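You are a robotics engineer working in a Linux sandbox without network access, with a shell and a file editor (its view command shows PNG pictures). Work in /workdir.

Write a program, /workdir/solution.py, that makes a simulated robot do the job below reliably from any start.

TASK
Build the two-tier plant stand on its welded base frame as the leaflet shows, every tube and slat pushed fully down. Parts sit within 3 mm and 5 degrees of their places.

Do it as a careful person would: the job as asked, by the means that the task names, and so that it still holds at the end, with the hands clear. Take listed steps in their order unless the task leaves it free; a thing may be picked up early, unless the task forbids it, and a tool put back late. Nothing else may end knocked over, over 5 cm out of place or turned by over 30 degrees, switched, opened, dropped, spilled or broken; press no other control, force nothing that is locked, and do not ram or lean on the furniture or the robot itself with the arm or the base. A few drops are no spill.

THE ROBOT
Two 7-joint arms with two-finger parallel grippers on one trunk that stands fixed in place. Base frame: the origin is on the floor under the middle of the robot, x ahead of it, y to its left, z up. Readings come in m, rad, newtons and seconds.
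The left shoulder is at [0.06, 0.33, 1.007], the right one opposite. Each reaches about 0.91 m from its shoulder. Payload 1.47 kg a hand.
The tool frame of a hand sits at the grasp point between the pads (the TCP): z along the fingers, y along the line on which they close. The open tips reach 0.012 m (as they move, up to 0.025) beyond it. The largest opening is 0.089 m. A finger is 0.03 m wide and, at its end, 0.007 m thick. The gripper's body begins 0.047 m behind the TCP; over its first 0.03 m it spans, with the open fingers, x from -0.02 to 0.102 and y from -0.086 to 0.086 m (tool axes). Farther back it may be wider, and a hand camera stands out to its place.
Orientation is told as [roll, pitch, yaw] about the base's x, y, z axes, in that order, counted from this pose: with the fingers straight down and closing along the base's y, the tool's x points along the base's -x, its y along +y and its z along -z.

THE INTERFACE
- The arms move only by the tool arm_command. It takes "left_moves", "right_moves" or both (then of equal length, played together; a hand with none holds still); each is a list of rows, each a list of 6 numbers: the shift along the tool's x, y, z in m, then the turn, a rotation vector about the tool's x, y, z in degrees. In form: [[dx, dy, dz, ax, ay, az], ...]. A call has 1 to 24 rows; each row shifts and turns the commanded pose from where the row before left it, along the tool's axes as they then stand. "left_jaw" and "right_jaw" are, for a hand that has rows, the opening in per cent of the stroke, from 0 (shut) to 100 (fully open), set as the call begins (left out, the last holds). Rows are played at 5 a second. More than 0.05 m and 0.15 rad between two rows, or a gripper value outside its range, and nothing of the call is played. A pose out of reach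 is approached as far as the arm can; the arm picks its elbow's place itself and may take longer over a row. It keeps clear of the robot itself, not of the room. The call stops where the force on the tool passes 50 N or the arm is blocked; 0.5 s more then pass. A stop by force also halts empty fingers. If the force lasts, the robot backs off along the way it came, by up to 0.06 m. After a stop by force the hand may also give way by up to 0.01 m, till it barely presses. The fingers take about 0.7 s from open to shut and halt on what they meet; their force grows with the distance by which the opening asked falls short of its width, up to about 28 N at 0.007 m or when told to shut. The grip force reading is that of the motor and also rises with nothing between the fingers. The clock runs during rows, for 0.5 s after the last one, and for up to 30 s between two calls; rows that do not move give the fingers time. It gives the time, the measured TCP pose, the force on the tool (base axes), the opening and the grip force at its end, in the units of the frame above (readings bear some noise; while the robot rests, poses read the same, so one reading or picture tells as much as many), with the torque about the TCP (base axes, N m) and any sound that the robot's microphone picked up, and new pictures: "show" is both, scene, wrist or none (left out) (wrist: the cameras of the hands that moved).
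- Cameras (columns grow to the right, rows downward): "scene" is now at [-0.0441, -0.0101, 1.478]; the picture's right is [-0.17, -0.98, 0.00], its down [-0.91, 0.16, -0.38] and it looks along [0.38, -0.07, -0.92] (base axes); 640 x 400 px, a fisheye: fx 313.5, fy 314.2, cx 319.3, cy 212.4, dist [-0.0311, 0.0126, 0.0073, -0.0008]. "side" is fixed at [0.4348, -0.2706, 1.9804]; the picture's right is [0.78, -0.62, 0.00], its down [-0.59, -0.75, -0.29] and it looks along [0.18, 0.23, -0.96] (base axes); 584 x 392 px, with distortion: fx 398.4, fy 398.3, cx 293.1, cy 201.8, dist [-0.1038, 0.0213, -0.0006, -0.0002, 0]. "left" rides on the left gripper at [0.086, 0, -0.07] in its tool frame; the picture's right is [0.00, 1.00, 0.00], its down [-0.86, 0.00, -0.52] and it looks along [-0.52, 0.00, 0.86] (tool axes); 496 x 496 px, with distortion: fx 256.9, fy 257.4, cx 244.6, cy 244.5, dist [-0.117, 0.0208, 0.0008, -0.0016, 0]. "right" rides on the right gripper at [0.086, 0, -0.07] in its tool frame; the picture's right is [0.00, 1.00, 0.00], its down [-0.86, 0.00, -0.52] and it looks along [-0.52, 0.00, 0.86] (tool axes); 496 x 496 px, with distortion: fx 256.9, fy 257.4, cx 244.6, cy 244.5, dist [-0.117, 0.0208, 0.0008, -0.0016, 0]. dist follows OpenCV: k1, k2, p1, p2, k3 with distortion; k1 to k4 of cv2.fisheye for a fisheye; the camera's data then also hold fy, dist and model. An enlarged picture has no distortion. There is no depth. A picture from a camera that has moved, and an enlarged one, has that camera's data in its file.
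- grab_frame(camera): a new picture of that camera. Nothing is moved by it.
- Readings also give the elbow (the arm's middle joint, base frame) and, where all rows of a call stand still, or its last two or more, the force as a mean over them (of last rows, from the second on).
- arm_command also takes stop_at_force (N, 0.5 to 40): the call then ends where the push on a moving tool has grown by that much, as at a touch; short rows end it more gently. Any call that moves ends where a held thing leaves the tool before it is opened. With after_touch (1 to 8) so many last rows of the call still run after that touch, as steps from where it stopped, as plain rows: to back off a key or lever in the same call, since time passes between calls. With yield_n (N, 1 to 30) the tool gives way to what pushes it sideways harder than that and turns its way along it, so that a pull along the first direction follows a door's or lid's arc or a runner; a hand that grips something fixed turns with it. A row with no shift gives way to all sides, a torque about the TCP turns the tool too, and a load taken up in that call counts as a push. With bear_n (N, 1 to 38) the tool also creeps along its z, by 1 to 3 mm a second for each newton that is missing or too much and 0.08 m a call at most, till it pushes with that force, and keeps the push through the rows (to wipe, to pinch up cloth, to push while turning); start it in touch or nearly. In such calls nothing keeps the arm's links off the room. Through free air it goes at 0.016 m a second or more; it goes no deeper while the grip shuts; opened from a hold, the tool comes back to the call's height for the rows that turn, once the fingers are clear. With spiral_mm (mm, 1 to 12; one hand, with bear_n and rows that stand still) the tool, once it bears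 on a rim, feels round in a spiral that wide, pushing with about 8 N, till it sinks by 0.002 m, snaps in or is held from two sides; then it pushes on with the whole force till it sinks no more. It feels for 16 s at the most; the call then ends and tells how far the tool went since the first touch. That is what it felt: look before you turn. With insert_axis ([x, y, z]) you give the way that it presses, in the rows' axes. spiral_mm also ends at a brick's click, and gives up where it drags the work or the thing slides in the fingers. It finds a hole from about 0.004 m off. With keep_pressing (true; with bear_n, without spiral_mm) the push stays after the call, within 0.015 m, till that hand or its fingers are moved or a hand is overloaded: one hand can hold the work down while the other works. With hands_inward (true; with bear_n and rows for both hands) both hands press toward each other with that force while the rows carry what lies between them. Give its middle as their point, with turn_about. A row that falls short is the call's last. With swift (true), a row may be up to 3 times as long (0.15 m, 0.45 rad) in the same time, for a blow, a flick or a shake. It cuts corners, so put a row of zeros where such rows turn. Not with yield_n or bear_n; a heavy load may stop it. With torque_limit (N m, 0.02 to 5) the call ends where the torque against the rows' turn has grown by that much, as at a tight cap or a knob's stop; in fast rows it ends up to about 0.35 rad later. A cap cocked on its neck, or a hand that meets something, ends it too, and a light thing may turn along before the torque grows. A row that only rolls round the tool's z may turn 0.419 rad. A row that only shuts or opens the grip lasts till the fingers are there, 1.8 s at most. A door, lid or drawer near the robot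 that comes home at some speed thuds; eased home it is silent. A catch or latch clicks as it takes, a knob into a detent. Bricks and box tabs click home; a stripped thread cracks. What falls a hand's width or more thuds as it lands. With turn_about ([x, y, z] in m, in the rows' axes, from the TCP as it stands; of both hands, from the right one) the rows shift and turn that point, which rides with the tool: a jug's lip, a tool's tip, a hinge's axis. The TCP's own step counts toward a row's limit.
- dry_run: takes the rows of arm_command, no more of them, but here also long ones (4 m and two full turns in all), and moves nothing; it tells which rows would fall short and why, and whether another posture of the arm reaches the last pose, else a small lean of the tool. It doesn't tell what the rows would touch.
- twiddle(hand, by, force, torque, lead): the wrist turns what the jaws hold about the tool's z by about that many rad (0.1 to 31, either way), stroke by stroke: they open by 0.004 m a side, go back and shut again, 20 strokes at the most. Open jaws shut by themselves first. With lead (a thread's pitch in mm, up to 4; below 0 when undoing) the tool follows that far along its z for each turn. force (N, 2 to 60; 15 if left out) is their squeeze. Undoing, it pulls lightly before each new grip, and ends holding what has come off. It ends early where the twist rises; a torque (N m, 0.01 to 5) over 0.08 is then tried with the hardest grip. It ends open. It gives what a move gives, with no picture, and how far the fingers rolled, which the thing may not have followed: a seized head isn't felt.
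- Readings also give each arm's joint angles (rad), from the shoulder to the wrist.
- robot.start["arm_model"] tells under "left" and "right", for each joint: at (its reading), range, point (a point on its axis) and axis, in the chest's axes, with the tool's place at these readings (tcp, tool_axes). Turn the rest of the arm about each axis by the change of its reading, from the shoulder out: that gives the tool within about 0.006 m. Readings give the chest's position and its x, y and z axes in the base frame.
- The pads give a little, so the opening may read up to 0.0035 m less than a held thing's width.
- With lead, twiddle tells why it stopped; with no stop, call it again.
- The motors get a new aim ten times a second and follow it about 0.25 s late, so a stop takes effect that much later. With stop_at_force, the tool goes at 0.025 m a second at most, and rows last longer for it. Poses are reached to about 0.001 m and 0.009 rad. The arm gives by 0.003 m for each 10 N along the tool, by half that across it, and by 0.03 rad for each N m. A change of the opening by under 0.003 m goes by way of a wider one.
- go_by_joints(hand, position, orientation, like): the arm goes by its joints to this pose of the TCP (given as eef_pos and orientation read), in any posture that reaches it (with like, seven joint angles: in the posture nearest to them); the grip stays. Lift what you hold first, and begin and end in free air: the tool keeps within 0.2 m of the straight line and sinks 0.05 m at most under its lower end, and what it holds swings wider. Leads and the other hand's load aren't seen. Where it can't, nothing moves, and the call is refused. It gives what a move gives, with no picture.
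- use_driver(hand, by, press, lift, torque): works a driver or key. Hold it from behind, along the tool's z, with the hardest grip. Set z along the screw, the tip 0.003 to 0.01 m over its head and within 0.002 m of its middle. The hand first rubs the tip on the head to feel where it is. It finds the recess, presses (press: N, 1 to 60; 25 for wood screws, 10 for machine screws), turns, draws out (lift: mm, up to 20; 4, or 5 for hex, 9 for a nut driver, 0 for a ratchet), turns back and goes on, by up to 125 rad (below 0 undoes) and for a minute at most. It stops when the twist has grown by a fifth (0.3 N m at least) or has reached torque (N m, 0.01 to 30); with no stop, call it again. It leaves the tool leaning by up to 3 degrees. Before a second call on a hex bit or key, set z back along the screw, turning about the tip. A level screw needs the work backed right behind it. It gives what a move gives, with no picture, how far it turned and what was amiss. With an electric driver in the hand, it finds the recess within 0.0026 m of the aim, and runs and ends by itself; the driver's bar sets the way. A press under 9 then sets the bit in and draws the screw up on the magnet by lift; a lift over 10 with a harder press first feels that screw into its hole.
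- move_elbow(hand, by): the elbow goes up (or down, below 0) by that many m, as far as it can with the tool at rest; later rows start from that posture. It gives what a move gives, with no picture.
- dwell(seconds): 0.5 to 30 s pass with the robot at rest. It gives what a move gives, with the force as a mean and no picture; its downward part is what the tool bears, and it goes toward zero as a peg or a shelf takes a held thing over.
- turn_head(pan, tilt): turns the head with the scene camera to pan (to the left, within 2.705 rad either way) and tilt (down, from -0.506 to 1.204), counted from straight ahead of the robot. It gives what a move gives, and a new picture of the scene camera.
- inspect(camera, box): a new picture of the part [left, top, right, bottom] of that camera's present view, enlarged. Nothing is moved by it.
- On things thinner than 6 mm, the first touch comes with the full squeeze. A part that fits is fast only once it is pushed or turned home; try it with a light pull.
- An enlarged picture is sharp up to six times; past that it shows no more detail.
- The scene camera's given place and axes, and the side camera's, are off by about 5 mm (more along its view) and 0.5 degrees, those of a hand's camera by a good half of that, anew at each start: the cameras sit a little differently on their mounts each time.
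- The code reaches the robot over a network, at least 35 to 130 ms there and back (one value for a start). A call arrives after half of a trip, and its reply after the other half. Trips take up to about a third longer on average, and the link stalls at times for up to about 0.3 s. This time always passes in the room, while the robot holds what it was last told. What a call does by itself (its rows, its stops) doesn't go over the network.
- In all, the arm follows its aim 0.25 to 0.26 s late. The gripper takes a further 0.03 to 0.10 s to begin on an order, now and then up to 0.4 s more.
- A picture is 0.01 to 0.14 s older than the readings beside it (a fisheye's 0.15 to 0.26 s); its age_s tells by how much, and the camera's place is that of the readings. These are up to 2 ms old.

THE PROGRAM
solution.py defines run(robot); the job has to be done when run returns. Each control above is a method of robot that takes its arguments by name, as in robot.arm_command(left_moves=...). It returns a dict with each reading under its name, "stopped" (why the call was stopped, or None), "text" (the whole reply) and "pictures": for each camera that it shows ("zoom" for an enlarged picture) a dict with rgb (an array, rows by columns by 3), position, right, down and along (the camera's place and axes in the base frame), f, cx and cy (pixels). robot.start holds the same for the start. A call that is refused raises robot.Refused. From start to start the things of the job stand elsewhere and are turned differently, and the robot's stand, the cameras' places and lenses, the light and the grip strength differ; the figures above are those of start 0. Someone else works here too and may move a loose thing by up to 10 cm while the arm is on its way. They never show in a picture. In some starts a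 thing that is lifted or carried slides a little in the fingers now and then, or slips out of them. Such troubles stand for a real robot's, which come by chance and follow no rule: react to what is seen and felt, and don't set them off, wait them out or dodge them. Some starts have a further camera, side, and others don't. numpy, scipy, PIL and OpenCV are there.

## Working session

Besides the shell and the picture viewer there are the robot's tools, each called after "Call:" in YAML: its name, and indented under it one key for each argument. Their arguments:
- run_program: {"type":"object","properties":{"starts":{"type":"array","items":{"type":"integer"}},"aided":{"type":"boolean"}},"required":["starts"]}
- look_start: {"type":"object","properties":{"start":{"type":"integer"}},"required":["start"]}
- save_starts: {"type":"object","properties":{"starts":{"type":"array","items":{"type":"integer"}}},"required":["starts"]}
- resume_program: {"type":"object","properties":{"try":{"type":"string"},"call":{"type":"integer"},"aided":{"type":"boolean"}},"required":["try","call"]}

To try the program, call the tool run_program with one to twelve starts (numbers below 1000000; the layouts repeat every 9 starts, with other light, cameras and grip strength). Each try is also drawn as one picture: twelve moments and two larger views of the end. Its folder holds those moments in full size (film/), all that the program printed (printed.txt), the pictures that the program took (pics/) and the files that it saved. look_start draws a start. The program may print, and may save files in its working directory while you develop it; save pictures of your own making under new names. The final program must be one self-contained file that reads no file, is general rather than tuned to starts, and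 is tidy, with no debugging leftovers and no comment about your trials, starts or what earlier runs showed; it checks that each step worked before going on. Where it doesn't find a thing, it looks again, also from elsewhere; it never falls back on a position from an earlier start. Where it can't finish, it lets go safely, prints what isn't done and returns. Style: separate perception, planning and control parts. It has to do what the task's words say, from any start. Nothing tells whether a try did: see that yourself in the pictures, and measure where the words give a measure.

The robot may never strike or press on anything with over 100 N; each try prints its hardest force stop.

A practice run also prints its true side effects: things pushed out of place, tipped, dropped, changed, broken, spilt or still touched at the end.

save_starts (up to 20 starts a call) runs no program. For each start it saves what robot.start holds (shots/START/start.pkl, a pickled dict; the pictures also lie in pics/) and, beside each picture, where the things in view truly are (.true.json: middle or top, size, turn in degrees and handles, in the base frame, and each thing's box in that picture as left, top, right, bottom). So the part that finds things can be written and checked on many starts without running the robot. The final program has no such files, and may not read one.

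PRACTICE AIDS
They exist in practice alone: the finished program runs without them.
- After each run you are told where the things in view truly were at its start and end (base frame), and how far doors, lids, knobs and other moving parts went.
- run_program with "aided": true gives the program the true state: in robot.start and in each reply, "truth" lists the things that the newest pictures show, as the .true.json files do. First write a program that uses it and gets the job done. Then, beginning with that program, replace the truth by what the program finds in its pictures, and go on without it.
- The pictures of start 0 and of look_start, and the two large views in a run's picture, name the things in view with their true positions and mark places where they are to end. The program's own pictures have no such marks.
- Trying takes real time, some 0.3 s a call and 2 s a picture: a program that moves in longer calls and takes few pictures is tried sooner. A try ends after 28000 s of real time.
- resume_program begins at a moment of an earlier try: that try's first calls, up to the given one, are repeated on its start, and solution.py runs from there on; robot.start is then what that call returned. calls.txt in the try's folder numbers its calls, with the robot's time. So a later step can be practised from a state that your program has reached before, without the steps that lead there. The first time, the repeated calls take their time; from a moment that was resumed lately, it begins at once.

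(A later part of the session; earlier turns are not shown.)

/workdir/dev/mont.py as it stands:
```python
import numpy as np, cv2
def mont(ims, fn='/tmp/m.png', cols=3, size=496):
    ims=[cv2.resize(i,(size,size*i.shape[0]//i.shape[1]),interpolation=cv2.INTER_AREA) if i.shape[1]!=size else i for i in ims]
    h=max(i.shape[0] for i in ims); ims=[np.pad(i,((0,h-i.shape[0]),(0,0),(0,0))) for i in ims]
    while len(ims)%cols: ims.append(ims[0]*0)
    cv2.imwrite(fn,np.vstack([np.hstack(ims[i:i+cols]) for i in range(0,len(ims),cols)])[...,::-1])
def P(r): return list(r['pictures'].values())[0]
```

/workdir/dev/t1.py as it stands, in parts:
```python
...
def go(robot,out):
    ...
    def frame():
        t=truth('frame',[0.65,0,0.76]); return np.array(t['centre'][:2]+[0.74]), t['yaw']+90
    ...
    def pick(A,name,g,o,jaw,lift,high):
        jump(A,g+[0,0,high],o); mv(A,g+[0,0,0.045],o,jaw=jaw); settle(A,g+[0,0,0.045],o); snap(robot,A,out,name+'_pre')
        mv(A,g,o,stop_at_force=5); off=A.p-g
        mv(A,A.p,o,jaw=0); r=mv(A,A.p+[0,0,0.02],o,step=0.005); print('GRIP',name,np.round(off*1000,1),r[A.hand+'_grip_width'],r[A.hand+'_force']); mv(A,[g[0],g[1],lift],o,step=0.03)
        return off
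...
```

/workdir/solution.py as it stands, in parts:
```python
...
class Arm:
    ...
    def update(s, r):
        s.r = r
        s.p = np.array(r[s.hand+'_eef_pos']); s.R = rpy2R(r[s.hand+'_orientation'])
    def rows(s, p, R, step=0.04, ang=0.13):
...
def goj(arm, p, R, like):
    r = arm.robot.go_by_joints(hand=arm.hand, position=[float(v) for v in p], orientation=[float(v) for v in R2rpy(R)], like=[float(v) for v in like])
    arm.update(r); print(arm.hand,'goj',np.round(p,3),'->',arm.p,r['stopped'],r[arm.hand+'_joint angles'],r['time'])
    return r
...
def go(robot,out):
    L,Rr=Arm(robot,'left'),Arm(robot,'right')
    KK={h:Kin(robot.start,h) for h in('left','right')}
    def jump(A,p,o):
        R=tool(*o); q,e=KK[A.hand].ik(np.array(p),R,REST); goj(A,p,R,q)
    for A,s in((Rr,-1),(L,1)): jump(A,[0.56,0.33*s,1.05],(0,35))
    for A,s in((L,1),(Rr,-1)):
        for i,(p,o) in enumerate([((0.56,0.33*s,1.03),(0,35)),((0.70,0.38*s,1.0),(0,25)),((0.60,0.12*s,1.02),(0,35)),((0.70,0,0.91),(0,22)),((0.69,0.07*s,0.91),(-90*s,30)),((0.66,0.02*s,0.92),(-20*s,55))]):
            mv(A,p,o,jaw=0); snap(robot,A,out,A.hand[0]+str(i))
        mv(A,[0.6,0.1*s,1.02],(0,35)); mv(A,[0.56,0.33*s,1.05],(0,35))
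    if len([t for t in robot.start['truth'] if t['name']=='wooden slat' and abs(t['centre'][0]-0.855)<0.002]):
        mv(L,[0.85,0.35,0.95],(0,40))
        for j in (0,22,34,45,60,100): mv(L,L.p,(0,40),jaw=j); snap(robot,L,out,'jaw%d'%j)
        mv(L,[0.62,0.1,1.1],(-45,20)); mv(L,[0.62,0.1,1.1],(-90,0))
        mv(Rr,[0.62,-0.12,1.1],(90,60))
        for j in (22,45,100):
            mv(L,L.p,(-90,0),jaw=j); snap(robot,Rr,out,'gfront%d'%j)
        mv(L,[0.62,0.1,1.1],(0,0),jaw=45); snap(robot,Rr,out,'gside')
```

View /tmp/m.png

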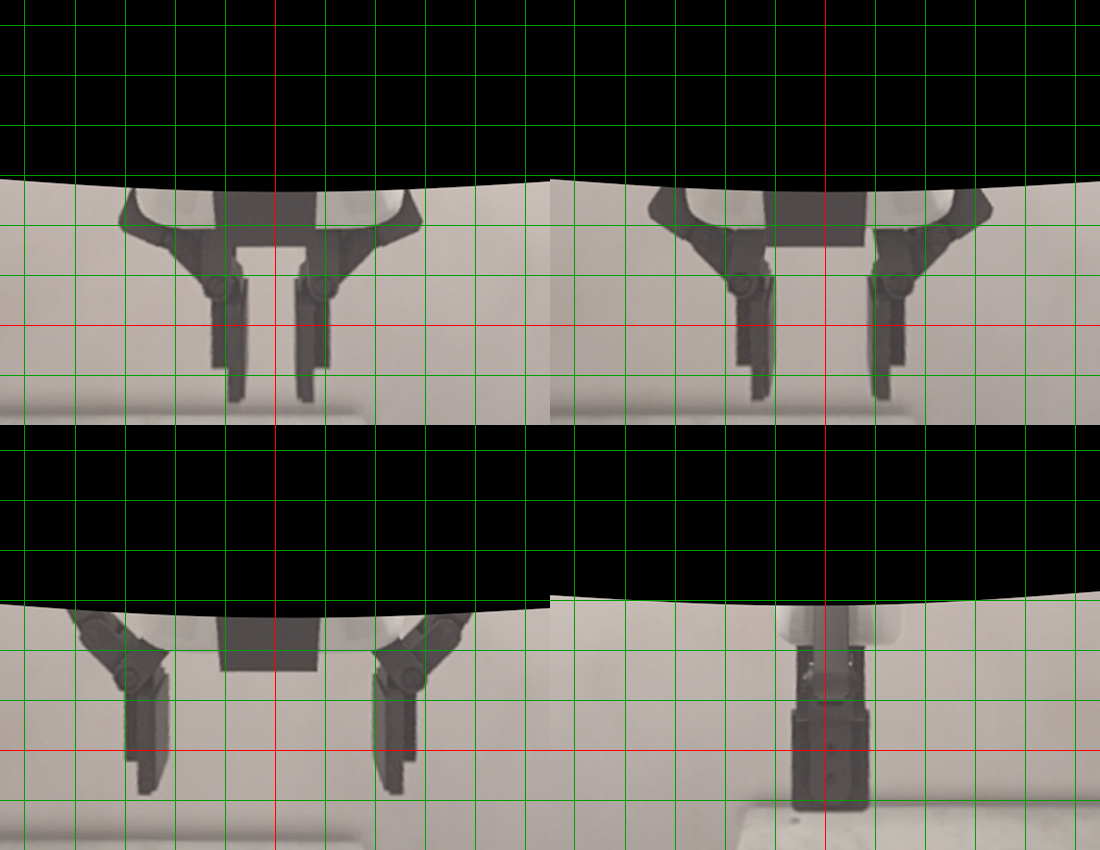

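```bash
mkdir -p /workdir/src && cd /workdir
cat > src/a_models.py <<'E'
"""Builds the two-tier plant stand: lower slats, uprights, top rails, top slats.

The file has five parts: models of the things, perception (finding and fitting those models in the pictures of the
hand cameras), planning (grasps, reach and clearance), control (moving one arm) and the job that ties them together.
Poses are 4 x 4 matrices in the robot's base frame; lengths are in metres.
"""
from collections import namedtuple
from itertools import product

import cv2
import numpy as np
from scipy.ndimage import gaussian_filter1d, map_coordinates, maximum_filter1d
from scipy.optimize import least_squares
from scipy.spatial.transform import Rotation

# ======================================================================================================================
# Geometry
# ======================================================================================================================

X, Y, Z = np.eye(3)
DEGREE = np.pi / 180


def shift(x=0.0, y=0.0, z=0.0):
    pose = np.eye(4)
    pose[:3, 3] = x, y, z
    return pose


def motion(twist):
    """The pose given by a shift (first three numbers) and a rotation vector (last three)."""
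    pose = shift(*twist[:3])
    pose[:3, :3] = cv2.Rodrigues(np.array(twist[3:], float))[0]
    return pose


def twist_of(pose):
    return np.r_[pose[:3, 3], Rotation.from_matrix(pose[:3, :3]).as_rotvec()]


def turn(axis, degrees):
    return motion(np.r_[0, 0, 0, axis * degrees * DEGREE])


def inverse(pose):
    return np.linalg.inv(pose)


def apply(pose, points):
    return points @ pose[:3, :3].T + pose[:3, 3]


def unit(vectors):
    return vectors / np.maximum(np.linalg.norm(vectors, axis=-1, keepdims=True), 1e-12)


def gap(a, b):
    """Distance and angle between two poses."""
    twist = twist_of(inverse(a) @ b)
    return np.linalg.norm(twist[:3]), np.linalg.norm(twist[3:])


def between(a, b, share):
    return a @ motion(share * twist_of(inverse(a) @ b))


def hand_pose(position, heading, lean):
    """A tool pose whose fingers lean from straight down toward the heading, with the camera on that side."""
    return shift(*position) @ turn(Z, heading) @ turn(Y, -lean) @ turn(X, 180)


# ======================================================================================================================
# Models
# ======================================================================================================================

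PAINT, WOOD, STEEL, TABLE, HAND, NOTHING = range(6)
BEVEL = 0.0015


def box(centre, size, material):
    return np.r_[centre, np.array(size) / 2, material]


class Shape:
    """A rigid thing made of boxes. A part's x runs along its length, from the middle of its first box."""

    def __init__(self, name, boxes, symmetries=(np.eye(4),), holes=()):
        self.name = name
        self.boxes = np.array(boxes)
        self.symmetries = list(symmetries)
        self.holes = holes
        self.half = self.boxes[0, 3:6]
        self.material = int(self.boxes[0, 6])


class Body:
    """A shape at a pose."""

    def __init__(self, shape, pose):
        self.shape, self.pose = shape, pose

    @property
    def position(self):
        return self.pose[:3, 3]


SIDES = (1, -1)
HALF_TURNS = [np.eye(4), turn(Z, 180)]
QUARTER_TURNS = [flip @ turn(X, roll) for flip in HALF_TURNS for roll in (0, 180, 90, 270)]
CORNER_X, CORNER_Y, BAR = 0.08, 0.1, 0.02
PIN, PLUG, HOLE_RADIUS = (0.008, 0.008, 0.012), (0.016, 0.016, 0.024), 0.0048
LOWER_PINS, UPPER_PINS = (0.046, 0.0, -0.046), (0.069, 0.023, -0.023, -0.069)
LOWER_DECK, UPPER_DECK = 0.024, 0.164

SLAT = Shape("slat", [box((0, 0, 0), (0.226, 0.03, 0.015), WOOD)],
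             [flip @ turn(X, roll) for flip in HALF_TURNS for roll in (0, 180)], holes=(CORNER_Y, -CORNER_Y))
TUBE = Shape("upright", [box((0, 0, 0), (0.12, BAR, BAR), PAINT)], QUARTER_TURNS)
RAIL = Shape("top rail", [box((0, 0, 0), (0.18, BAR, BAR), PAINT)]
             + [box((side * CORNER_X, 0, -0.022), PLUG, STEEL) for side in SIDES]
             + [box((x, 0, 0.016), PIN, STEEL) for x in UPPER_PINS], HALF_TURNS)
FRAME = Shape("base frame", [box((0, side * CORNER_Y, 0.014), (0.18, BAR, BAR), PAINT) for side in SIDES]
              + [box((side * CORNER_X, 0, 0.014), (BAR, 0.18, BAR), PAINT) for side in SIDES]
              + [box((a * CORNER_X, b * CORNER_Y, 0.036), PLUG, STEEL) for a, b in product(SIDES, SIDES)]
              + [box((x, side * CORNER_Y, 0.03), PIN, STEEL) for x, side in product(LOWER_PINS, SIDES)], HALF_TURNS)
HOLDER = Shape("parts holder", [box((0, 0, 0.004), (0.28, 0.116, 0.008), WOOD)]
               + [box((x, side * 0.032, 0.015), (0.014, 0.014, 0.014), WOOD)
                  for x, side in product((-0.121, -0.069), SIDES)]
               + [box((0.047 + a * CORNER_X, b * 0.032 + c * 0.012, 0.015), (0.024, 0.006, 0.014), WOOD)
                  for a, b, c in product(SIDES, SIDES, SIDES)], HALF_TURNS)

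# Where the holder keeps the uprights and rails.
POCKETS = ([(TUBE, shift(x, side * 0.032, 0.068) @ turn(Y, -90)) for x, side in product((-0.121, -0.069), SIDES)]
           + [(RAIL, shift(0.047, side * 0.032, 0.042)) for side in SIDES])

# The leaflet's steps in their order: each part's place on the frame, and how deep it goes onto its pins or plugs.
Slot = namedtuple("Slot", "name shape pose depth")
SLOTS = ([Slot(f"lower slat {i + 1}", SLAT, shift(x, 0, LOWER_DECK + 0.0075) @ turn(Z, 90), PIN[2])
          for i, x in enumerate(LOWER_PINS)]
         + [Slot(f"upright {i + 1}", TUBE, shift(a * CORNER_X, b * CORNER_Y, LOWER_DECK + 0.06) @ turn(Y, -90), PLUG[2])
            for i, (a, b) in enumerate(product(SIDES, SIDES))]
         + [Slot(f"top rail {i + 1}", RAIL, shift(0, side * CORNER_Y, UPPER_DECK - BAR / 2), PLUG[2])
            for i, side in enumerate(SIDES)]
         + [Slot(f"top slat {i + 1}", SLAT, shift(x, 0, UPPER_DECK + 0.0075) @ turn(Z, 90), PIN[2])
            for i, x in enumerate(UPPER_PINS)])

STROKE, FINGER_REACH, FINGER_HALF_WIDTH = 0.089, 0.025, 0.015


def gripper_shape(opening, camera=True):
    """The gripper in its tool frame: fingers, links, housing and, if asked for, wrist and camera."""
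    spans = [(-0.022, 0.03, -0.057, 0.057, -0.15, -0.045)]
    for side in SIDES:
        for half_width, thickness, back, front in ((FINGER_HALF_WIDTH, 0.007, 0.012, FINGER_REACH),
                                                   (FINGER_HALF_WIDTH, 0.013, -0.025, 0.012),
                                                   (0.013, 0.021, -0.036, -0.014), (0.013, 0.034, -0.045, -0.027),
                                                   (0.009, 0.049, -0.075, -0.036)):
            inner, outer = sorted((side * opening / 2, side * (opening / 2 + thickness)))
            spans.append((-half_width, half_width, inner, outer, back, front))
    if camera:
        spans += [(0.03, 0.102, -0.023, 0.023, -0.11, -0.047), (-0.05, 0.05, -0.05, 0.05, -0.29, -0.11)]
    spans = np.array(spans)
    return Shape("gripper", [box((low + high) / 2, high - low, HAND) for low, high in zip(spans[:, ::2], spans[:, 1::2])])


# The part of the room that the program works in: about the height at which it looks for the table top, and how far
# to the sides and ahead the arms go.
WORK_HEIGHT, WORK_FRONT, WORK_BACK, WORK_SIDE = 0.74, 0.46, 1.0, 0.6


class Scene:
    """What is known of the things on the table."""

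    def __init__(self):
        self.height, self.front = WORK_HEIGHT, WORK_FRONT
        self.frame = self.holder = None
        self.seated = []
        self.loose = []

    def table(self):
        size = (1.0, 2 * WORK_SIDE, 0.04)
        return Body(Shape("table", [box((0, 0, 0), size, TABLE)]), shift(self.front + 0.5, 0, self.height - 0.02))

    def stand(self, slots=None):
        """The frame with the parts that sit on it, as one body."""
        boxes = [FRAME.boxes]
        for slot in self.seated if slots is None else slots:
            own = slot.shape.boxes
            boxes.append(np.c_[apply(slot.pose, own[:, :3]), own[:, 3:6] @ np.abs(slot.pose[:3, :3].T), own[:, 6]])
        return Body(Shape("stand", np.vstack(boxes)), self.frame.pose)

    def others(self, *left_out):
        """Table, holder and loose parts."""
        return [body for body in [self.table(), self.holder] + self.loose if body and body not in left_out]

    def bodies(self, *left_out):
        return self.others(*left_out) + ([self.stand()] if self.frame else [])


E
cat > src/b_perception.py <<'E'
# ======================================================================================================================
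# Perception
# ======================================================================================================================

Fit = namedtuple("Fit", "pose quality spread")

# How far a pose may be off before a fit: shifts, then turns.
RESTING = np.array([0.002, 0.002, 0.0005, 0.2 * DEGREE, 0.2 * DEGREE, 1 * DEGREE])
NUDGED = np.array([0.006, 0.006, 0.001, 0.3 * DEGREE, 0.3 * DEGREE, 2.5 * DEGREE])
ADRIFT = np.array([0.005, 0.005, 0.005, 4 * DEGREE, 4 * DEGREE, 3 * DEGREE])
IN_HAND = np.array([0.003, 0.0005, 0.003, 0.3 * DEGREE, 2.5 * DEGREE, 0.3 * DEGREE])
GOOD_FIT = 0.55


def cast(eye, rays, bodies):
    """For each ray from the eye: the multiple of it at which it first meets a body, and that body's material."""
    depth, material = np.full(len(rays), np.inf), np.full(len(rays), NOTHING)
    for body in bodies:
        origin = apply(inverse(body.pose), eye)
        local = (rays @ body.pose[:3, :3]).T
        slope = 1 / np.where(np.abs(local) < 1e-9, 1e-9, local)
        for solid in body.shape.boxes:
            middle, half = (solid[:3] - origin)[:, None] * slope, solid[3:6, None] * np.abs(slope)
            enter, leave = (middle - half).max(0), (middle + half).min(0)
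            hit = (enter < leave) & (enter > 0) & (enter < depth)
            depth[hit], material[hit] = enter[hit], solid[6]
    return depth, material


class View:
    """A picture of a hand camera, with the camera's pose and the gripper that hides a part of it."""

    def __init__(self, hand, picture, tool, opening, mount):
        self.hand, self.tool = hand, tool
        self.stated = shift(*picture["position"])
        axes = np.c_[picture["right"], picture["down"], picture["along"]]
        self.stated[:3, :3] = Rotation.from_matrix(axes).as_matrix()
        self.remount(mount)
        self.lens = np.array([[picture["f"], 0, picture["cx"]], [0, picture["fy"], picture["cy"]], [0, 0, 1]])
        self.distortion = np.array(picture["dist"], float)
        self.gripper = Body(gripper_shape(opening, camera=False), tool)
        self.gripper.shape.boxes[:, 3:6] += 0.001
        rgb = picture["rgb"].astype(np.float32)
        self.size = rgb.shape[0]
        upper = rgb[:self.size * 3 // 5].reshape(-1, 3)
        upper = upper[upper[:, 2] >= np.median(upper[:, 2])] + 1
        rgb /= np.median(upper / upper[:, 1:2], axis=0)
        self.red, self.warmth = rgb[..., 0].copy(), rgb[..., 0] - rgb[..., 2]

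    def remount(self, mount):
        """Corrects the stated camera pose by the error of its mount."""
        self.pose = self.stated @ motion(mount)
        self.eye = self.pose[:3, 3]

    def project(self, points):
        local = (points - self.eye) @ self.pose[:3, :3]
        depth = np.maximum(local[..., 2], 1e-3)
        x, y = local[..., 0] / depth, local[..., 1] / depth
        k1, k2, p1, p2, k3 = self.distortion
        r2 = x * x + y * y
        gain = 1 + r2 * (k1 + r2 * (k2 + r2 * k3))
        x, y = x * gain + 2 * p1 * x * y + p2 * (r2 + 2 * x * x), y * gain + p1 * (r2 + 2 * y * y) + 2 * p2 * x * y
        return np.stack([self.lens[0, 0] * x + self.lens[0, 2], self.lens[1, 1] * y + self.lens[1, 2]], -1)

    def rays(self, pixels):
        flat = cv2.undistortPointsIter(pixels.reshape(-1, 1, 2).astype(float), self.lens, self.distortion, None, None,
                                       (cv2.TERM_CRITERIA_COUNT, 15, 0)).reshape(-1, 2)
        return unit(np.c_[flat, np.ones(len(flat))]) @ self.pose[:3, :3].T

    def contains(self, pixels, margin=4):
        return ((pixels > margin) & (pixels < self.size - 1 - margin)).all(-1)

    def likeness(self, material):
        """How much each pixel looks like bare wood or like dark paint, from 0 to 1."""
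        red, warmth = cv2.blur(self.red, (3, 3)), cv2.blur(self.warmth, (3, 3))
        wood = np.clip((warmth / (red + 25) - 0.16) / 0.1, 0, 1)
        if material == WOOD:
            return wood
        around = cv2.morphologyEx(red, cv2.MORPH_CLOSE, np.ones((51, 51), np.uint8))
        return np.clip((0.78 - red / (around + 1)) / 0.2, 0, 1) * (1 - wood)


def read(image, pixels):
    return map_coordinates(image, [pixels[..., 1], pixels[..., 0]], order=1, mode="nearest")


# ---------------------------------------------------------------------------------------------------- fitting to edges

def edge_points(shape):
    """Points on the edges of a shape, one a row: place, normals of the two faces, material, lengthwise or not."""
    rows = []
    for solid in shape.boxes[np.isin(shape.boxes[:, 6], (PAINT, WOOD))]:
        centre, half = solid[:3], solid[3:6]
        for along, a, b in product(range(3), SIDES, SIDES):
            tangent, first, second = np.roll(np.eye(3), -along, axis=0) * [[1], [a], [b]]
            reach = half[along] - 0.002
            count = max(2, int(reach / (0.002 if reach > 0.02 else 0.0008)))
            corner = centre + (first + second) * half
            rows += [np.r_[corner + tangent * t, first, second, solid[6], along == 0]
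                     for t in np.linspace(-reach, reach, count)]
    for x, side, angle in product(shape.holes, SIDES, np.arange(14) * np.pi / 7):
        out = np.array([np.cos(angle), np.sin(angle), 0])
        rows.append(np.r_[x * X + side * shape.half[2] * Z + HOLE_RADIUS * out, side * Z, -out, WOOD, False])
    return np.array(rows)


def visible_edges(body, edges, view, others):
    """The edge points that should show in the view, with their tangents and outward directions.

    Paint is seen by its outline against something lighter and well behind it, since shadows blur an edge close to
    the table. Wood is seen by the rim of its upper face."""
    turned = body.pose[:3, :3].T
    points, first, second = apply(body.pose, edges[:, :3]), edges[:, 3:6] @ turned, edges[:, 6:9] @ turned
    wood = edges[:, 9] == WOOD
    swap = (second[:, 2] > first[:, 2])[:, None]
    upper, lower = np.where(swap, second, first), np.where(swap, first, second)
    sight = unit(view.eye - points)
    upper_seen, lower_seen = (upper * sight).sum(1), (lower * sight).sum(1)
    outline = upper_seen * lower_seen < 0
    keep = np.where(wood, (upper[:, 2] > 0.7) & (upper_seen > 0.2), outline) & view.contains(view.project(points))
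    points, upper, lower, sight, wood, outline = (a[keep] for a in (points, upper, lower, sight, wood, outline))
    tangent = np.cross(upper, lower)
    out = unit(np.cross(tangent, sight))
    out *= np.sign((out * np.where(outline[:, None], upper + lower, lower)).sum(1))[:, None]
    points = points + np.where(wood[:, None], 0, BEVEL * (out - upper - lower))
    rays = points - view.eye
    distance = np.linalg.norm(rays, axis=1)
    aside = out * distance[:, None] * 2.5 / view.lens[0, 0]
    bodies = others + [body, view.gripper]
    inner_depth, inner = cast(view.eye, rays - 0.6 * aside, bodies)
    outer_depth, outer = cast(view.eye, rays + aside, bodies)
    behind = (outer_depth - 1) * distance
    seen = (inner == edges[keep, 9]) & ((1 - inner_depth) * distance < np.where(wood, 0.005, 0.02)) & (outer != HAND)
    seen &= np.where(wood, (behind > -0.003) & ((outer != WOOD) | (behind < 0.01)),
                     np.isin(outer, (TABLE, WOOD)) & (behind > 0.011))
    return points[seen], tangent[seen], out[seen], wood[seen], edges[keep, 10][seen] > 0


def edge_profiles(body, edges, views, others, pivot, offsets):
    """For each visible edge point: the picture's contrast at the offsets across it, how many pixels it moves across
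    for each coordinate of a twist about the pivot, and whether it runs lengthwise."""
    contrasts, slopes, kinds = [np.zeros((0, len(offsets)))], [np.zeros((0, 6))], [np.zeros(0, bool)]
    for view in views:
        points, tangent, out, wood, lengthwise = visible_edges(body, edges, view, others)
        if not len(points):
            continue
        pixels = view.project(points)
        along = unit(view.project(points + 1e-4 * tangent) - pixels)
        across = along[:, ::-1] * [1, -1]
        across *= np.sign(((view.project(points + 1e-4 * out) - pixels) * across).sum(1))[:, None]
        pull = np.stack([((view.project(points + 1e-5 * axis) - pixels) * across).sum(1) / 1e-5
                         for axis in pivot[:3, :3].T], 1)
        slopes.append(np.c_[pull, np.cross(apply(inverse(pivot), points), pull)])
        line = pixels[:, None] + offsets[:, None] * across[:, None]
        profile = np.mean([np.where(wood[:, None], -read(view.warmth, line + side * along[:, None]),
                                    read(view.red, line + side * along[:, None])) for side in (-1, 0, 1)], axis=0)
        contrasts.append(gaussian_filter1d(profile, 1.4, axis=1, order=1) * 2)
        kinds.append(lengthwise)
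    return np.vstack(contrasts), np.vstack(slopes), np.concatenate(kinds)


def best_twist(contrast, slopes, offsets, spread):
    """Tries twists within the spread, ever more finely, for the one that puts most edge points on an edge."""
    random = np.random.default_rng(0)
    strength = np.tanh(np.maximum(contrast, 0) / 10)
    rows, best = np.arange(len(slopes)), np.zeros(6)
    for scale, width in ((1.2, 9), (0.4, 5), (0.12, 3)):
        twists = best + random.normal(size=(1500, 6)) * spread * scale
        twists[0] = best
        columns = np.clip(np.rint((twists @ slopes.T - offsets[0]) * 2), 0, len(offsets) - 1).astype(int)
        scores = maximum_filter1d(strength, width, axis=1)[rows, columns].mean(1)
        best = twists[np.argmax(scores - 0.003 * ((twists / spread) ** 2).sum(1))]
    return best


def nearest_edges(contrast, offsets):
    """The offset of the strongest edge on each profile, and whether there is one."""
    rows, peak = np.arange(len(contrast)), contrast[:, 1:-1].argmax(1) + 1
    left, top, right = (contrast[rows, peak + step] for step in (-1, 0, 1))
    refinement = np.clip(0.5 * (left - right) / np.minimum(left - 2 * top + right, -1e-6), -1, 1)
    return offsets[peak] + 0.5 * refinement, (top > 4) & (top >= left) & (top >= right)


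def fit(body, views, others, spread, pivot=None):
    """Fits a body's pose to its edges in the views.

    The spread tells how far the pose may be off, along and about the axes of the pivot (the base's axes at the body
    unless given). The quality is the share of edge points found, on the lengthwise or the other edges, whichever is
    worse; the spread that comes back tells how well the views pin the pose down."""
    pivot = shift(*body.position) if pivot is None else pivot
    edges, local = edge_points(body.shape), inverse(pivot) @ body.pose
    twist, quality, left = np.zeros(6), 0.0, spread
    for reach in (45, 3, 2.5, 2.5):
        offsets = np.arange(-reach, reach + 0.1, 0.5)
        moved = pivot @ motion(twist)
        contrast, slopes, lengthwise = edge_profiles(Body(body.shape, moved @ local), edges, views, others, moved,
                                                     offsets)
        if len(slopes) < 8:
            return Fit(body.pose, 0.0, spread)
        if reach > 3:
            twist = best_twist(contrast, slopes, offsets, spread)
            continue
        found, valid = nearest_edges(contrast, offsets)
        step = np.zeros(6)
        for tolerance in (1.5, 0.8, 0.5, 0.5):
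            weights = valid / (1 + ((found - slopes @ step) / tolerance) ** 2) / 0.8 ** 2
            information = slopes.T @ (slopes * weights[:, None]) + np.diag(spread ** -2)
            step = np.linalg.solve(information, slopes.T @ (weights * found) - twist / spread ** 2)
        twist = twist + step
        matched = valid & (np.abs(found - slopes @ step) < 1.0)
        quality = min(matched[group].sum() / (group.sum() + 2) for group in (lengthwise, ~lengthwise))
        left = np.sqrt(np.diag(np.linalg.inv(information)))
    return Fit(pivot @ motion(twist) @ local, quality, left)


E
cat > dev/build.sh <<'E'
#!/bin/sh
cd /workdir
cat src/[a-e]_*.py > /tmp/sol.py
cp /tmp/sol.py dev/sol.py
if [ "$1" = debug ]; then cat /tmp/sol.py dev/debug.py $2 > solution.py; elif [ "$1" = final ]; then cp /tmp/sol.py solution.py; fi
E
chmod +x dev/build.sh; dev/build.sh
cat > dev/off.py <<'E'
import sys, pickle, time; sys.path.insert(0,'/workdir/dev')
import sol; from sol import *
from mont import mont, P
np.set_printoptions(precision=2,suppress=True,linewidth=170)
def toolpose(r,h):
    T=shift(*r[h+'_eef_pos']); T[:3,:3]=Rotation.from_euler('xyz',r[h+'_orientation']).as_matrix()@np.diag([-1.,1,-1]); return T
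def mkview(r,mounts=None):
    h=[k for k in r['pictures'] if k in('left','right')][0]
    return View(h,r['pictures'][h],toolpose(r,h),r[h+'_grip_width'],np.zeros(6) if mounts is None else mounts[h])
def draw(view,bodies,others=(),scale=2,crop=None):
    b=view.red-view.warmth; im=np.clip(np.dstack([view.red,(view.red+b)/2,b]),0,255).astype(np.uint8)
    im=cv2.resize(im,None,fx=scale,fy=scale,interpolation=cv2.INTER_CUBIC)
    for B in bodies:
        oth=[o for o in list(others)+list(bodies) if o is not B]
        E=edge_points(B.shape); pts=visible_edges(B,E,view,oth)[0]
        if not len(pts): continue
        off=np.arange(-2.5,2.6,.5); c,s,k=edge_profiles(B,E,[view],oth,B.pose,off); f,v=nearest_edges(c,off)
        for uv,ok in zip(view.project(pts),v&(np.abs(f)<1)):
            cv2.circle(im,tuple(int(t) for t in np.rint(((uv+.5)*scale-.5)*16)),16,(0,255,0) if ok else (255,0,0),-1,cv2.LINE_AA,4)
    return im
def truthbodies(T):
    out=[]
    for t in T:
        c=np.array(t.get('centre',[0,0,0]))
        if t['name']=='wooden slat': out.append(Body(SLAT,shift(c[0],c[1],0.7475)@turn(Z,t['yaw'])))
        if t['name']=='upright tube': out.append(Body(TUBE,shift(*c)@turn(Z,t['yaw']+90)@turn(Y,-90)))
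        if t['name']=='top rail': out.append(Body(RAIL,shift(c[0],c[1],0.782)@turn(Z,t['yaw']+90)))
    return out
E
cat > /tmp/a.py <<'E'
import sys; sys.path.insert(0,'dev')
from off import *
d=pickle.load(open('runs/006_start0/explore.pkl','rb'))
sc=Scene(); sc.front=0.505; sc.frame=Body(FRAME,shift(0.755,0,0.74)); sc.loose=truthbodies(d['start']['truth'])
ims=[]
for k in 'l0 l2 l3 l4 l5 r0 r2 r3 r4 r5'.split():
    v=mkview(d[k]); t=time.time()
    f=fit(sc.frame,[v],sc.others(),np.array([.004,.004,.004,.01,.01,.01])); print(k,twist_of(inverse(sc.frame.pose)@f.pose)*1000,round(f.quality,2),f.spread*1000,round(time.time()-t,2))
    if k in('l0','l3','r0','r2'):
        bs=[Body(FRAME,f.pose)]
        for b in sc.loose:
            g=fit(b,[v],sc.bodies(b),np.array([.004,.004,.004,.01,.01,.02]))
            if g.quality>0: print('   ',b.shape.name,(g.pose[:3,3]-b.position)*1000,round(g.quality,2),g.spread*1000)
            bs.append(Body(b.shape,g.pose))
        ims.append(draw(v,bs,[sc.table()])[:800])
mont(ims,cols=2,size=900)
E
python /tmp/a.py
```

```text
l0 [-2.94  1.54 -5.36 -1.12  5.05  4.32] 0.91 [0.63 0.86 1.32 6.27 6.95 3.6 ] 0.08
    slat [-3.27  1.63 -4.19] 0.94 [0.27 0.39 0.99 9.17 9.19 3.81]
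    slat [-4.6   2.34 -2.12] 0.88 [0.46 0.29 1.42 9.8  8.13 2.12]
    slat [-3.96  1.72 -4.45] 0.97 [0.39 0.14 1.33 9.88 8.48 1.75]
    slat [-4.68  1.44 -2.4 ] 0.97 [0.37 0.25 1.3  9.75 8.53 2.23]
    slat [-6.56  0.01 -0.22] 0.89 [1.12 0.69 1.86 9.33 7.59 4.07]
l2 [-3.01  1.24 -5.55  0.02  7.07  0.39] 0.9 [0.29 0.27 0.71 5.06 5.14 2.39] 0.09
l3 [-4.3   0.31 -3.76  3.4   2.77  2.52] 0.93 [0.1  0.14 0.18 3.98 4.91 1.29] 0.08
    top rail [-3.84 -1.07 -5.1 ] 0.65 [0.27 0.43 0.44 9.9  8.63 8.44]
    top rail [-2.6   2.15 -1.17] 0.83 [ 1.21  2.81  2.61  9.98  8.79 10.39]
    slat [-4.92 -0.11 -2.14] 0.97 [0.22 0.5  0.66 6.72 7.89 5.79]
    slat [-4.97  0.43 -2.24] 0.96 [0.35 0.43 0.45 8.11 8.16 7.58]
l4 [ 0.2   2.51 -3.78  4.12 -5.64  3.84] 0.96 [0.1  0.17 0.26 4.09 4.56 1.7 ] 0.09
l5 [-1.43  1.43 -4.79  1.26  0.18  4.37] 0.96 [0.2  0.16 0.3  5.18 3.8  2.31] 0.08
r0 [-0.85 -1.24 -3.9   0.23 -1.16 -1.49] 0.91 [0.67 0.89 1.4  6.58 7.25 3.89] 0.07
    upright [-0.42 -2.73 -2.31] 0.91 [ 0.47  1.64  3.19  9.64  4.91 16.91]
    upright [-0.47 -3.17 -2.33] 0.91 [ 0.54  0.9   3.13  8.74  6.32 17.48]
    upright [-1.09 -2.62 -2.87] 0.91 [ 0.54  1.68  3.24  9.57  5.05 17.18]
    upright [-1.58 -3.26 -3.11] 0.91 [ 0.61  0.87  3.06  8.54  6.96 17.63]
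    top rail [ 0.15 -1.31 -4.81] 0.52 [0.47 0.57 1.38 9.82 9.26 4.7 ]
    top rail [ 0.33 -0.91 -5.61] 0.77 [0.64 0.32 1.49 9.43 9.41 3.2 ]
    slat [-1.65 -1.25 -1.7 ] 0.97 [0.36 0.14 1.28 9.89 8.59 1.75]
    slat [-1.87 -0.26  1.2 ] 0.9 [0.44 0.36 1.44 9.77 8.33 2.47]
r2 [-0.68 -1.8  -3.34  0.71  2.5   0.39] 0.9 [0.28 0.27 0.7  5.05 5.03 2.29] 0.09
    upright [ 0.17 -1.23 -0.23] 0.91 [ 0.57  0.77  2.16  7.82  6.06 17.43]
    upright [-0.32 -1.12 -1.06] 0.91 [ 0.59  1.41  2.3   9.1   4.77 16.81]
    upright [-0.14 -1.41 -1.35] 0.87 [ 0.38  1.37  3.44  9.68  4.69 17.28]
    upright [-0.33 -0.88 -0.22] 0.91 [ 0.32  1.94  3.09  9.86  4.28 16.28]
    top rail [-0.25 -1.97 -3.61] 0.74 [0.36 0.32 1.14 9.25 9.4  3.58]
    top rail [-0.32 -2.53 -4.45] 0.86 [0.33 0.49 1.08 9.56 9.23 5.06]
    slat [-1.32 -2.58 -2.54] 0.96 [0.28 0.68 0.84 7.74 8.67 7.04]
    slat [-1.4  -2.27 -2.44] 0.96 [0.34 0.97 0.98 7.45 8.43 8.42]
    slat [-1.76  0.31 -0.86] 0.87 [1.23 1.29 2.12 8.83 9.16 5.65]
    slat [-0.52 -0.1  -1.25] 0.96 [0.3  1.07 1.31 8.1  7.78 6.43]
r3 [-1.57 -2.38 -2.75  1.17  0.22  1.03] 0.92 [0.1  0.14 0.18 3.89 4.83 1.28] 0.09
r4 [ 1.62 -2.02 -3.05 -2.88 -0.45  0.  ] 0.96 [0.1  0.17 0.26 4.13 4.51 1.71] 0.09
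r5 [ 1.1  -2.16 -3.58  1.17 -0.13  1.96] 0.93 [0.19 0.16 0.3  5.13 3.7  2.14] 0.09
```

View /tmp/m.png

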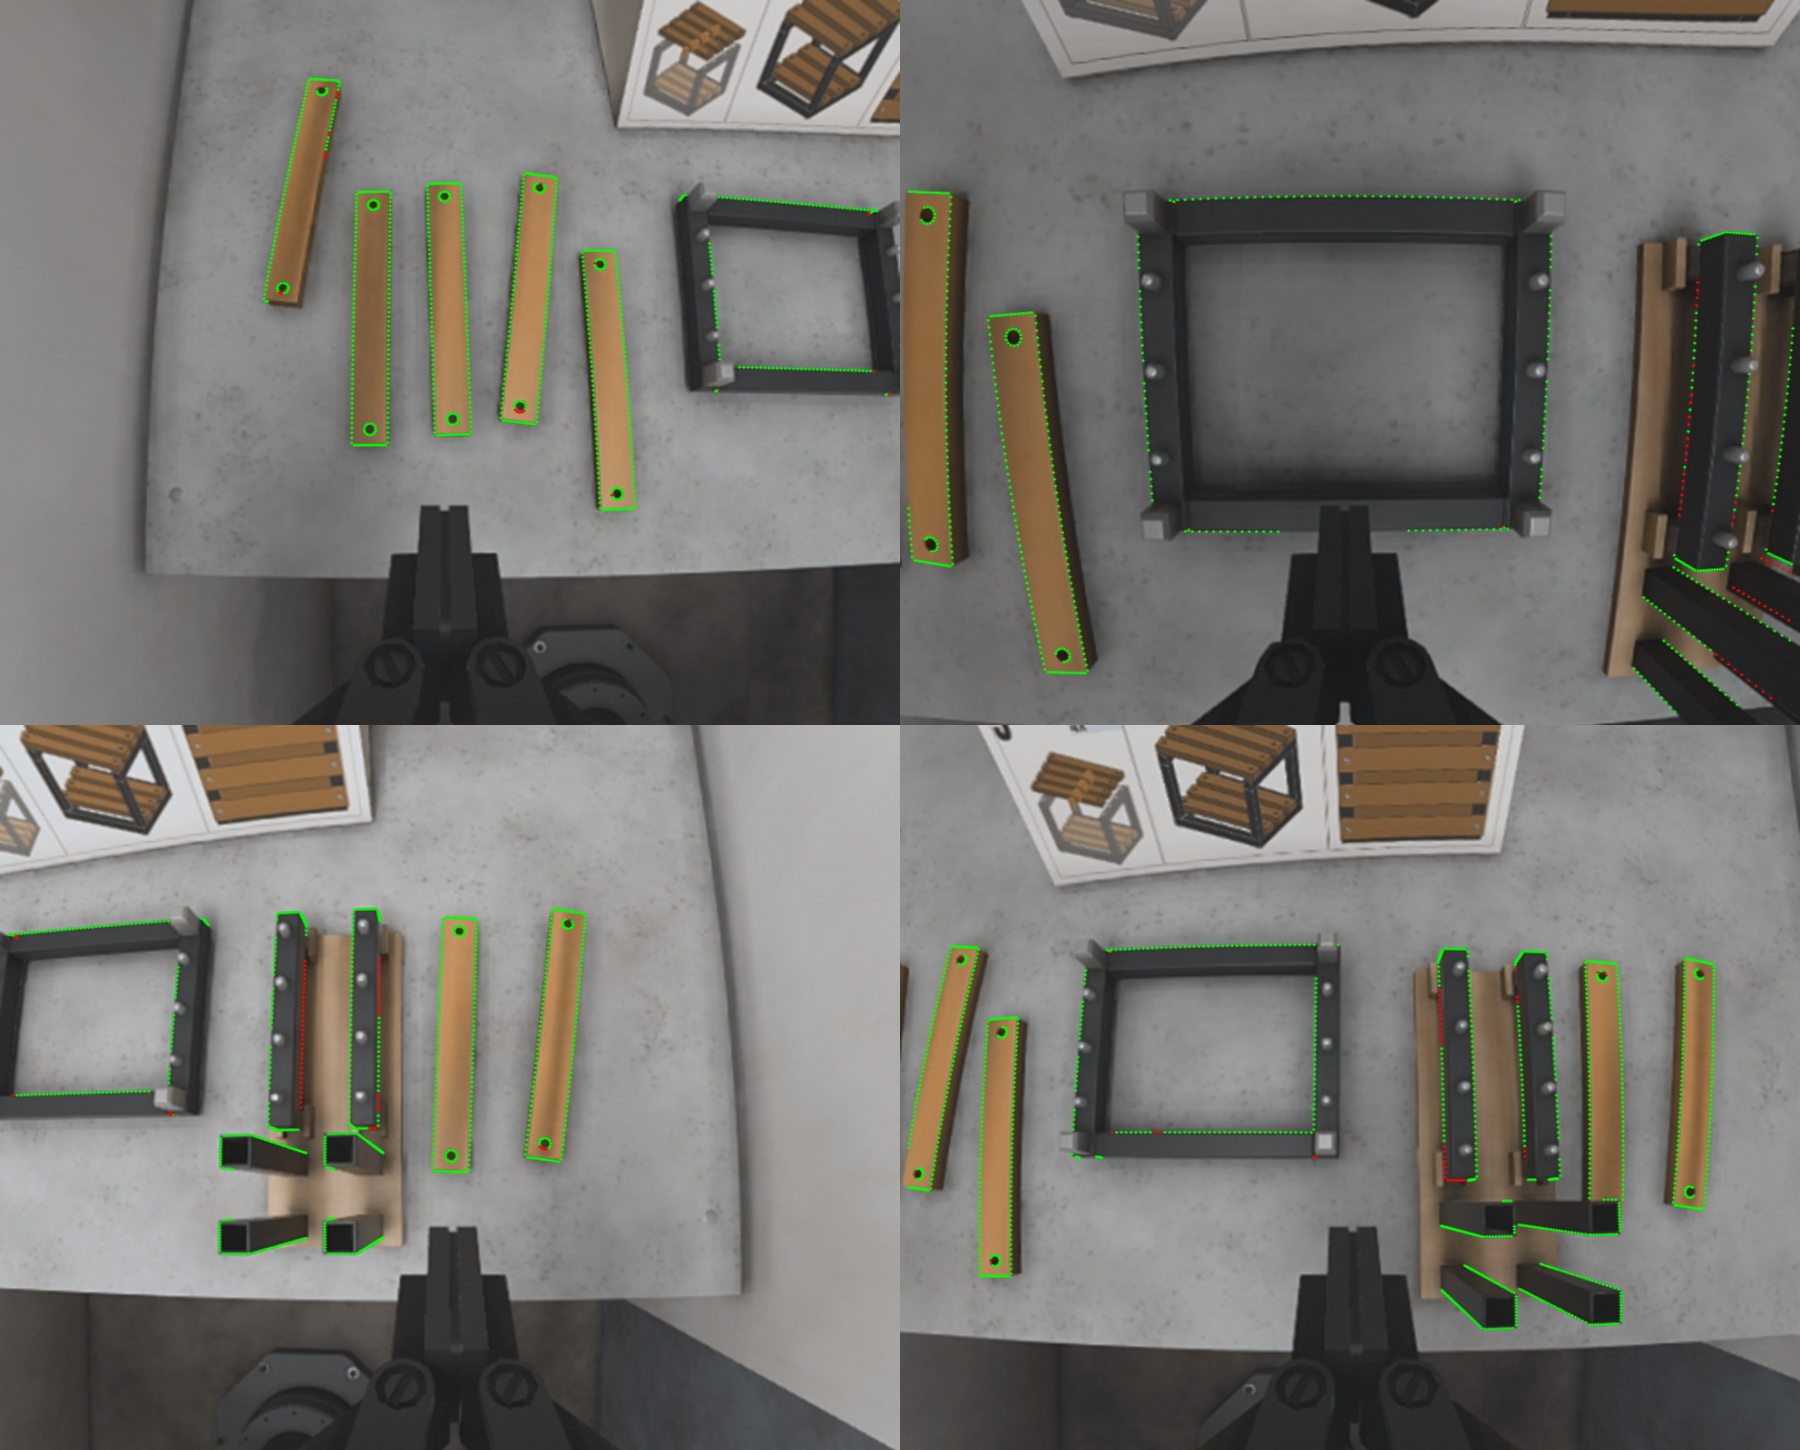

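```bash
cd /workdir && python - <<'E'
s=open('src/b_perception.py').read()
s=s.replace('Fit = namedtuple("Fit", "pose quality spread")','Fit = namedtuple("Fit", "pose quality covariance")')
s=s.replace("worse; the spread that comes back tells how well the views pin the pose down.","worse; the covariance tells how well the views pin the pose down.")
s=s.replace("twist, quality, left = np.zeros(6), 0.0, spread\n","twist = np.zeros(6)\n")
s=s.replace("return Fit(body.pose, 0.0, spread)","return Fit(body.pose, 0.0, np.diag(spread ** 2))")
s=s.replace("""        matched = valid & (np.abs(found - slopes @ step) < 1.0)
        quality = min(matched[group].sum() / (group.sum() + 2) for group in (lengthwise, ~lengthwise))
        left = np.sqrt(np.diag(np.linalg.inv(information)))
    return Fit(pivot @ motion(twist) @ local, quality, left)
""","""    matched = valid & (np.abs(found - slopes @ step) < 1.0)
    quality = min(matched[group].sum() / (group.sum() + 2) for group in (lengthwise, ~lengthwise))
    return Fit(pivot @ motion(twist) @ local, quality, np.linalg.inv(information))
""")
s+='''def calibrate(views, scene):
    """The errors of the two camera mounts and the frame's pose that make all views of the frame agree."""
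    fits = [(view, fit(scene.frame, [view], scene.others(), UNCALIBRATED)) for view in views]
    fits = [(view, found) for view, found in fits if found.quality > GOOD_FIT]
    if any(sum(view.hand == hand for view, _ in fits) < 2 for hand in HANDS):
        return None
    arm_noise = np.diag([0.0004] * 3 + [0.002] * 3) ** 2
    weights = [np.linalg.inv(np.linalg.cholesky(found.covariance + arm_noise)) for _, found in fits]

    def unpack(numbers):
        return dict(zip(HANDS, numbers[:12].reshape(2, 6))), scene.frame.pose @ motion(np.r_[numbers[12:15], 0, 0, numbers[15]])

    def misfit(numbers):
        mounts, frame = unpack(numbers)
        parts = [mount / ([0.003] * 3 + [0.005] * 3) for mount in mounts.values()]
        for (view, found), weight in zip(fits, weights):
            seen = view.stated @ motion(mounts[view.hand]) @ inverse(view.pose) @ found.pose
            parts.append(weight @ np.r_[seen[:3, 3] - frame[:3, 3], twist_of(seen @ inverse(frame))[3:]])
        return np.concatenate(parts)

    return unpack(least_squares(misfit, np.zeros(16), x_scale=0.001, loss="soft_l1", f_scale=2).x)


'''
s=s.replace("GOOD_FIT = 0.55","UNCALIBRATED = np.array([0.005, 0.005, 0.005, 1.5 * DEGREE, 1.5 * DEGREE, 1.5 * DEGREE])\nGOOD_FIT = 0.55")
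open('src/b_perception.py','w').write(s)
s=open('src/a_models.py').read()
s=s.replace("STROKE, FINGER_REACH",'HANDS = ("left", "right")\nSTROKE, FINGER_REACH')
open('src/a_models.py','w').write(s)
E
dev/build.sh
cat > /tmp/a.py <<'E'
import sys; sys.path.insert(0,'dev')
from off import *
for s in (0,1,3,4,5,6,7,8):
    d=pickle.load(open(f'runs/006_start{s}/explore.pkl','rb'))
    sc=Scene(); sc.front=0.505; sc.frame=Body(FRAME,shift(0.755,0,0.74)); sc.loose=truthbodies(d['start']['truth'])
    V={k:mkview(d[k]) for k in d if len(k)==2}
    for sub in ('012345','01234','0123'):
        m,F=calibrate([v for k,v in V.items() if k[1] in sub],sc)
        print(s,sub.ljust(6),m['left']*1000,m['right']*1000,twist_of(inverse(sc.frame.pose)@F)[[0,1,2,5]]*1000)
E
python /tmp/a.py
```

```text
0 012345 [-0.28 -2.19 -3.81  3.68  4.18  2.78] [-1.75 -0.8  -2.92  0.66  0.4   0.45] [-0.18 -0.56 -0.21  0.26]
0 01234  [-0.37 -2.17 -3.5   3.59  4.13  2.95] [-1.59 -0.74 -2.36  1.04  0.2   0.04] [-0.24 -0.59 -0.64  0.27]
0 0123   [ 0.59 -1.84 -3.64  3.57  3.16  3.48] [-0.82 -0.07 -2.35  0.58 -0.34  0.93] [-0.79 -1.11 -0.64 -0.65]
1 012345 [-2.18 -1.01  2.94  3.11  0.6   7.94] [ 2.83  3.29 -1.78 -0.05  1.47 -2.04] [ 0.72 -0.28 -0.05 -0.18]
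1 01234  [-2.27 -0.69  1.99  3.72  0.74  7.95] [ 2.83  3.57 -2.69  0.58  1.45 -1.91] [ 0.69 -0.32  0.98 -0.07]
1 0123   [-2.74 -2.13  2.36  2.34  0.87  8.08] [ 2.7   2.03 -2.3  -0.55  1.66 -2.59] [ 1.58 -0.1   0.36  0.21]
3 012345 [ 1.61 -0.66  3.98 -6.38  1.55 -0.01] [-1.83  0.48 -1.74  4.74  0.82 -3.73] [-0.28 -0.39 -0.31  0.24]
3 01234  [ 1.36 -0.51  3.02 -5.92  1.68  0.27] [-1.56  0.45 -2.75  4.66  0.52 -3.85] [-0.23 -0.39  0.61  0.1 ]
3 0123   [ 1.89 -0.3   2.62 -5.61  0.45 -0.19] [-2.09  0.53 -3.03  4.45  1.18 -3.1 ] [-0.17 -0.33  0.85 -0.01]
4 012345 [-0.95  0.76 -0.47  0.04  0.98 -6.57] [-2.69 -0.27 -5.17 -0.47  1.7  -4.24] [ 0.42 -0.68 -0.52 -0.52]
4 01234  [-0.92  0.95 -0.53  0.3   1.01 -6.7 ] [-2.62 -0.22 -5.17 -0.28  1.48 -4.53] [ 0.37 -0.66 -0.41 -0.43]
4 0123   [ 0.81  0.67 -0.44 -0.29  0.28 -5.88] [-0.93 -0.09 -5.   -1.06  1.4  -3.92] [ 0.14 -2.16 -0.74 -1.04]
5 012345 [ 0.61 -1.74 -0.23  4.34  2.5   2.52] [ 2.78  1.23 -0.36 -0.17  2.24  0.54] [-0.36 -0.54 -0.5  -0.37]
5 01234  [ 0.55 -1.55 -0.07  4.55  2.47  2.39] [ 3.    1.15 -0.13 -0.15  1.84 -0.13] [-0.42 -0.45 -0.67 -0.04]
5 0123   [-0.93 -1.85 -0.29  4.72  1.29  2.79] [ 0.94  1.22 -0.34 -0.51  1.8   1.02] [-0.23  1.63 -0.55 -1.09]
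6 012345 [-2.95  0.2  -1.3   2.76  3.82 -2.84] [-1.59  2.49 -4.59 -1.21 -2.93  0.07] [-0.46 -0.42 -0.47  0.58]
6 01234  [-3.05  0.17 -0.13  2.74  3.84 -2.5 ] [-1.35  2.39 -3.4  -1.44 -3.3  -0.45] [-0.59 -0.37 -1.63  0.67]
6 0123   [-0.26 -0.98 -0.44  2.13  2.99 -3.07] [ 0.4   1.31 -3.81 -1.95 -1.91  0.3 ] [ 0.53 -2.75 -1.54  0.66]
7 012345 [ 2.75 -3.22  1.04  0.23 -0.43 -1.99] [ 3.21  0.12  5.24  2.68  3.15 -1.29] [ 0.03 -0.63  0.13  0.45]
7 01234  [ 2.78 -2.72 -0.33  1.06 -0.37 -2.24] [ 3.4   0.42  4.01  3.32  2.8  -1.38] [-0.02 -0.68  1.56  0.68]
7 0123   [-0.59 -2.81  0.19  1.21 -0.42 -1.01] [ 0.65  0.56  4.32  2.5   1.85 -1.04] [-0.32  2.68  1.15  0.06]
8 012345 [ 0.88  2.32  2.56  0.95  3.31 -2.57] [-1.05  0.85  3.02 -1.5   0.69 -4.39] [-0.69  0.08 -0.31 -0.09]
8 01234  [ 0.73  2.57  1.55  1.31  3.44 -2.74] [-0.85  0.94  2.05 -1.1   0.4  -4.78] [-0.69  0.13  0.71  0.31]
8 0123   [ 1.3   0.82  1.11  0.85  2.3  -2.97] [-1.41 -0.4   1.55 -1.12  1.71 -3.8 ] [0.98 0.13 0.89 0.1 ]
```

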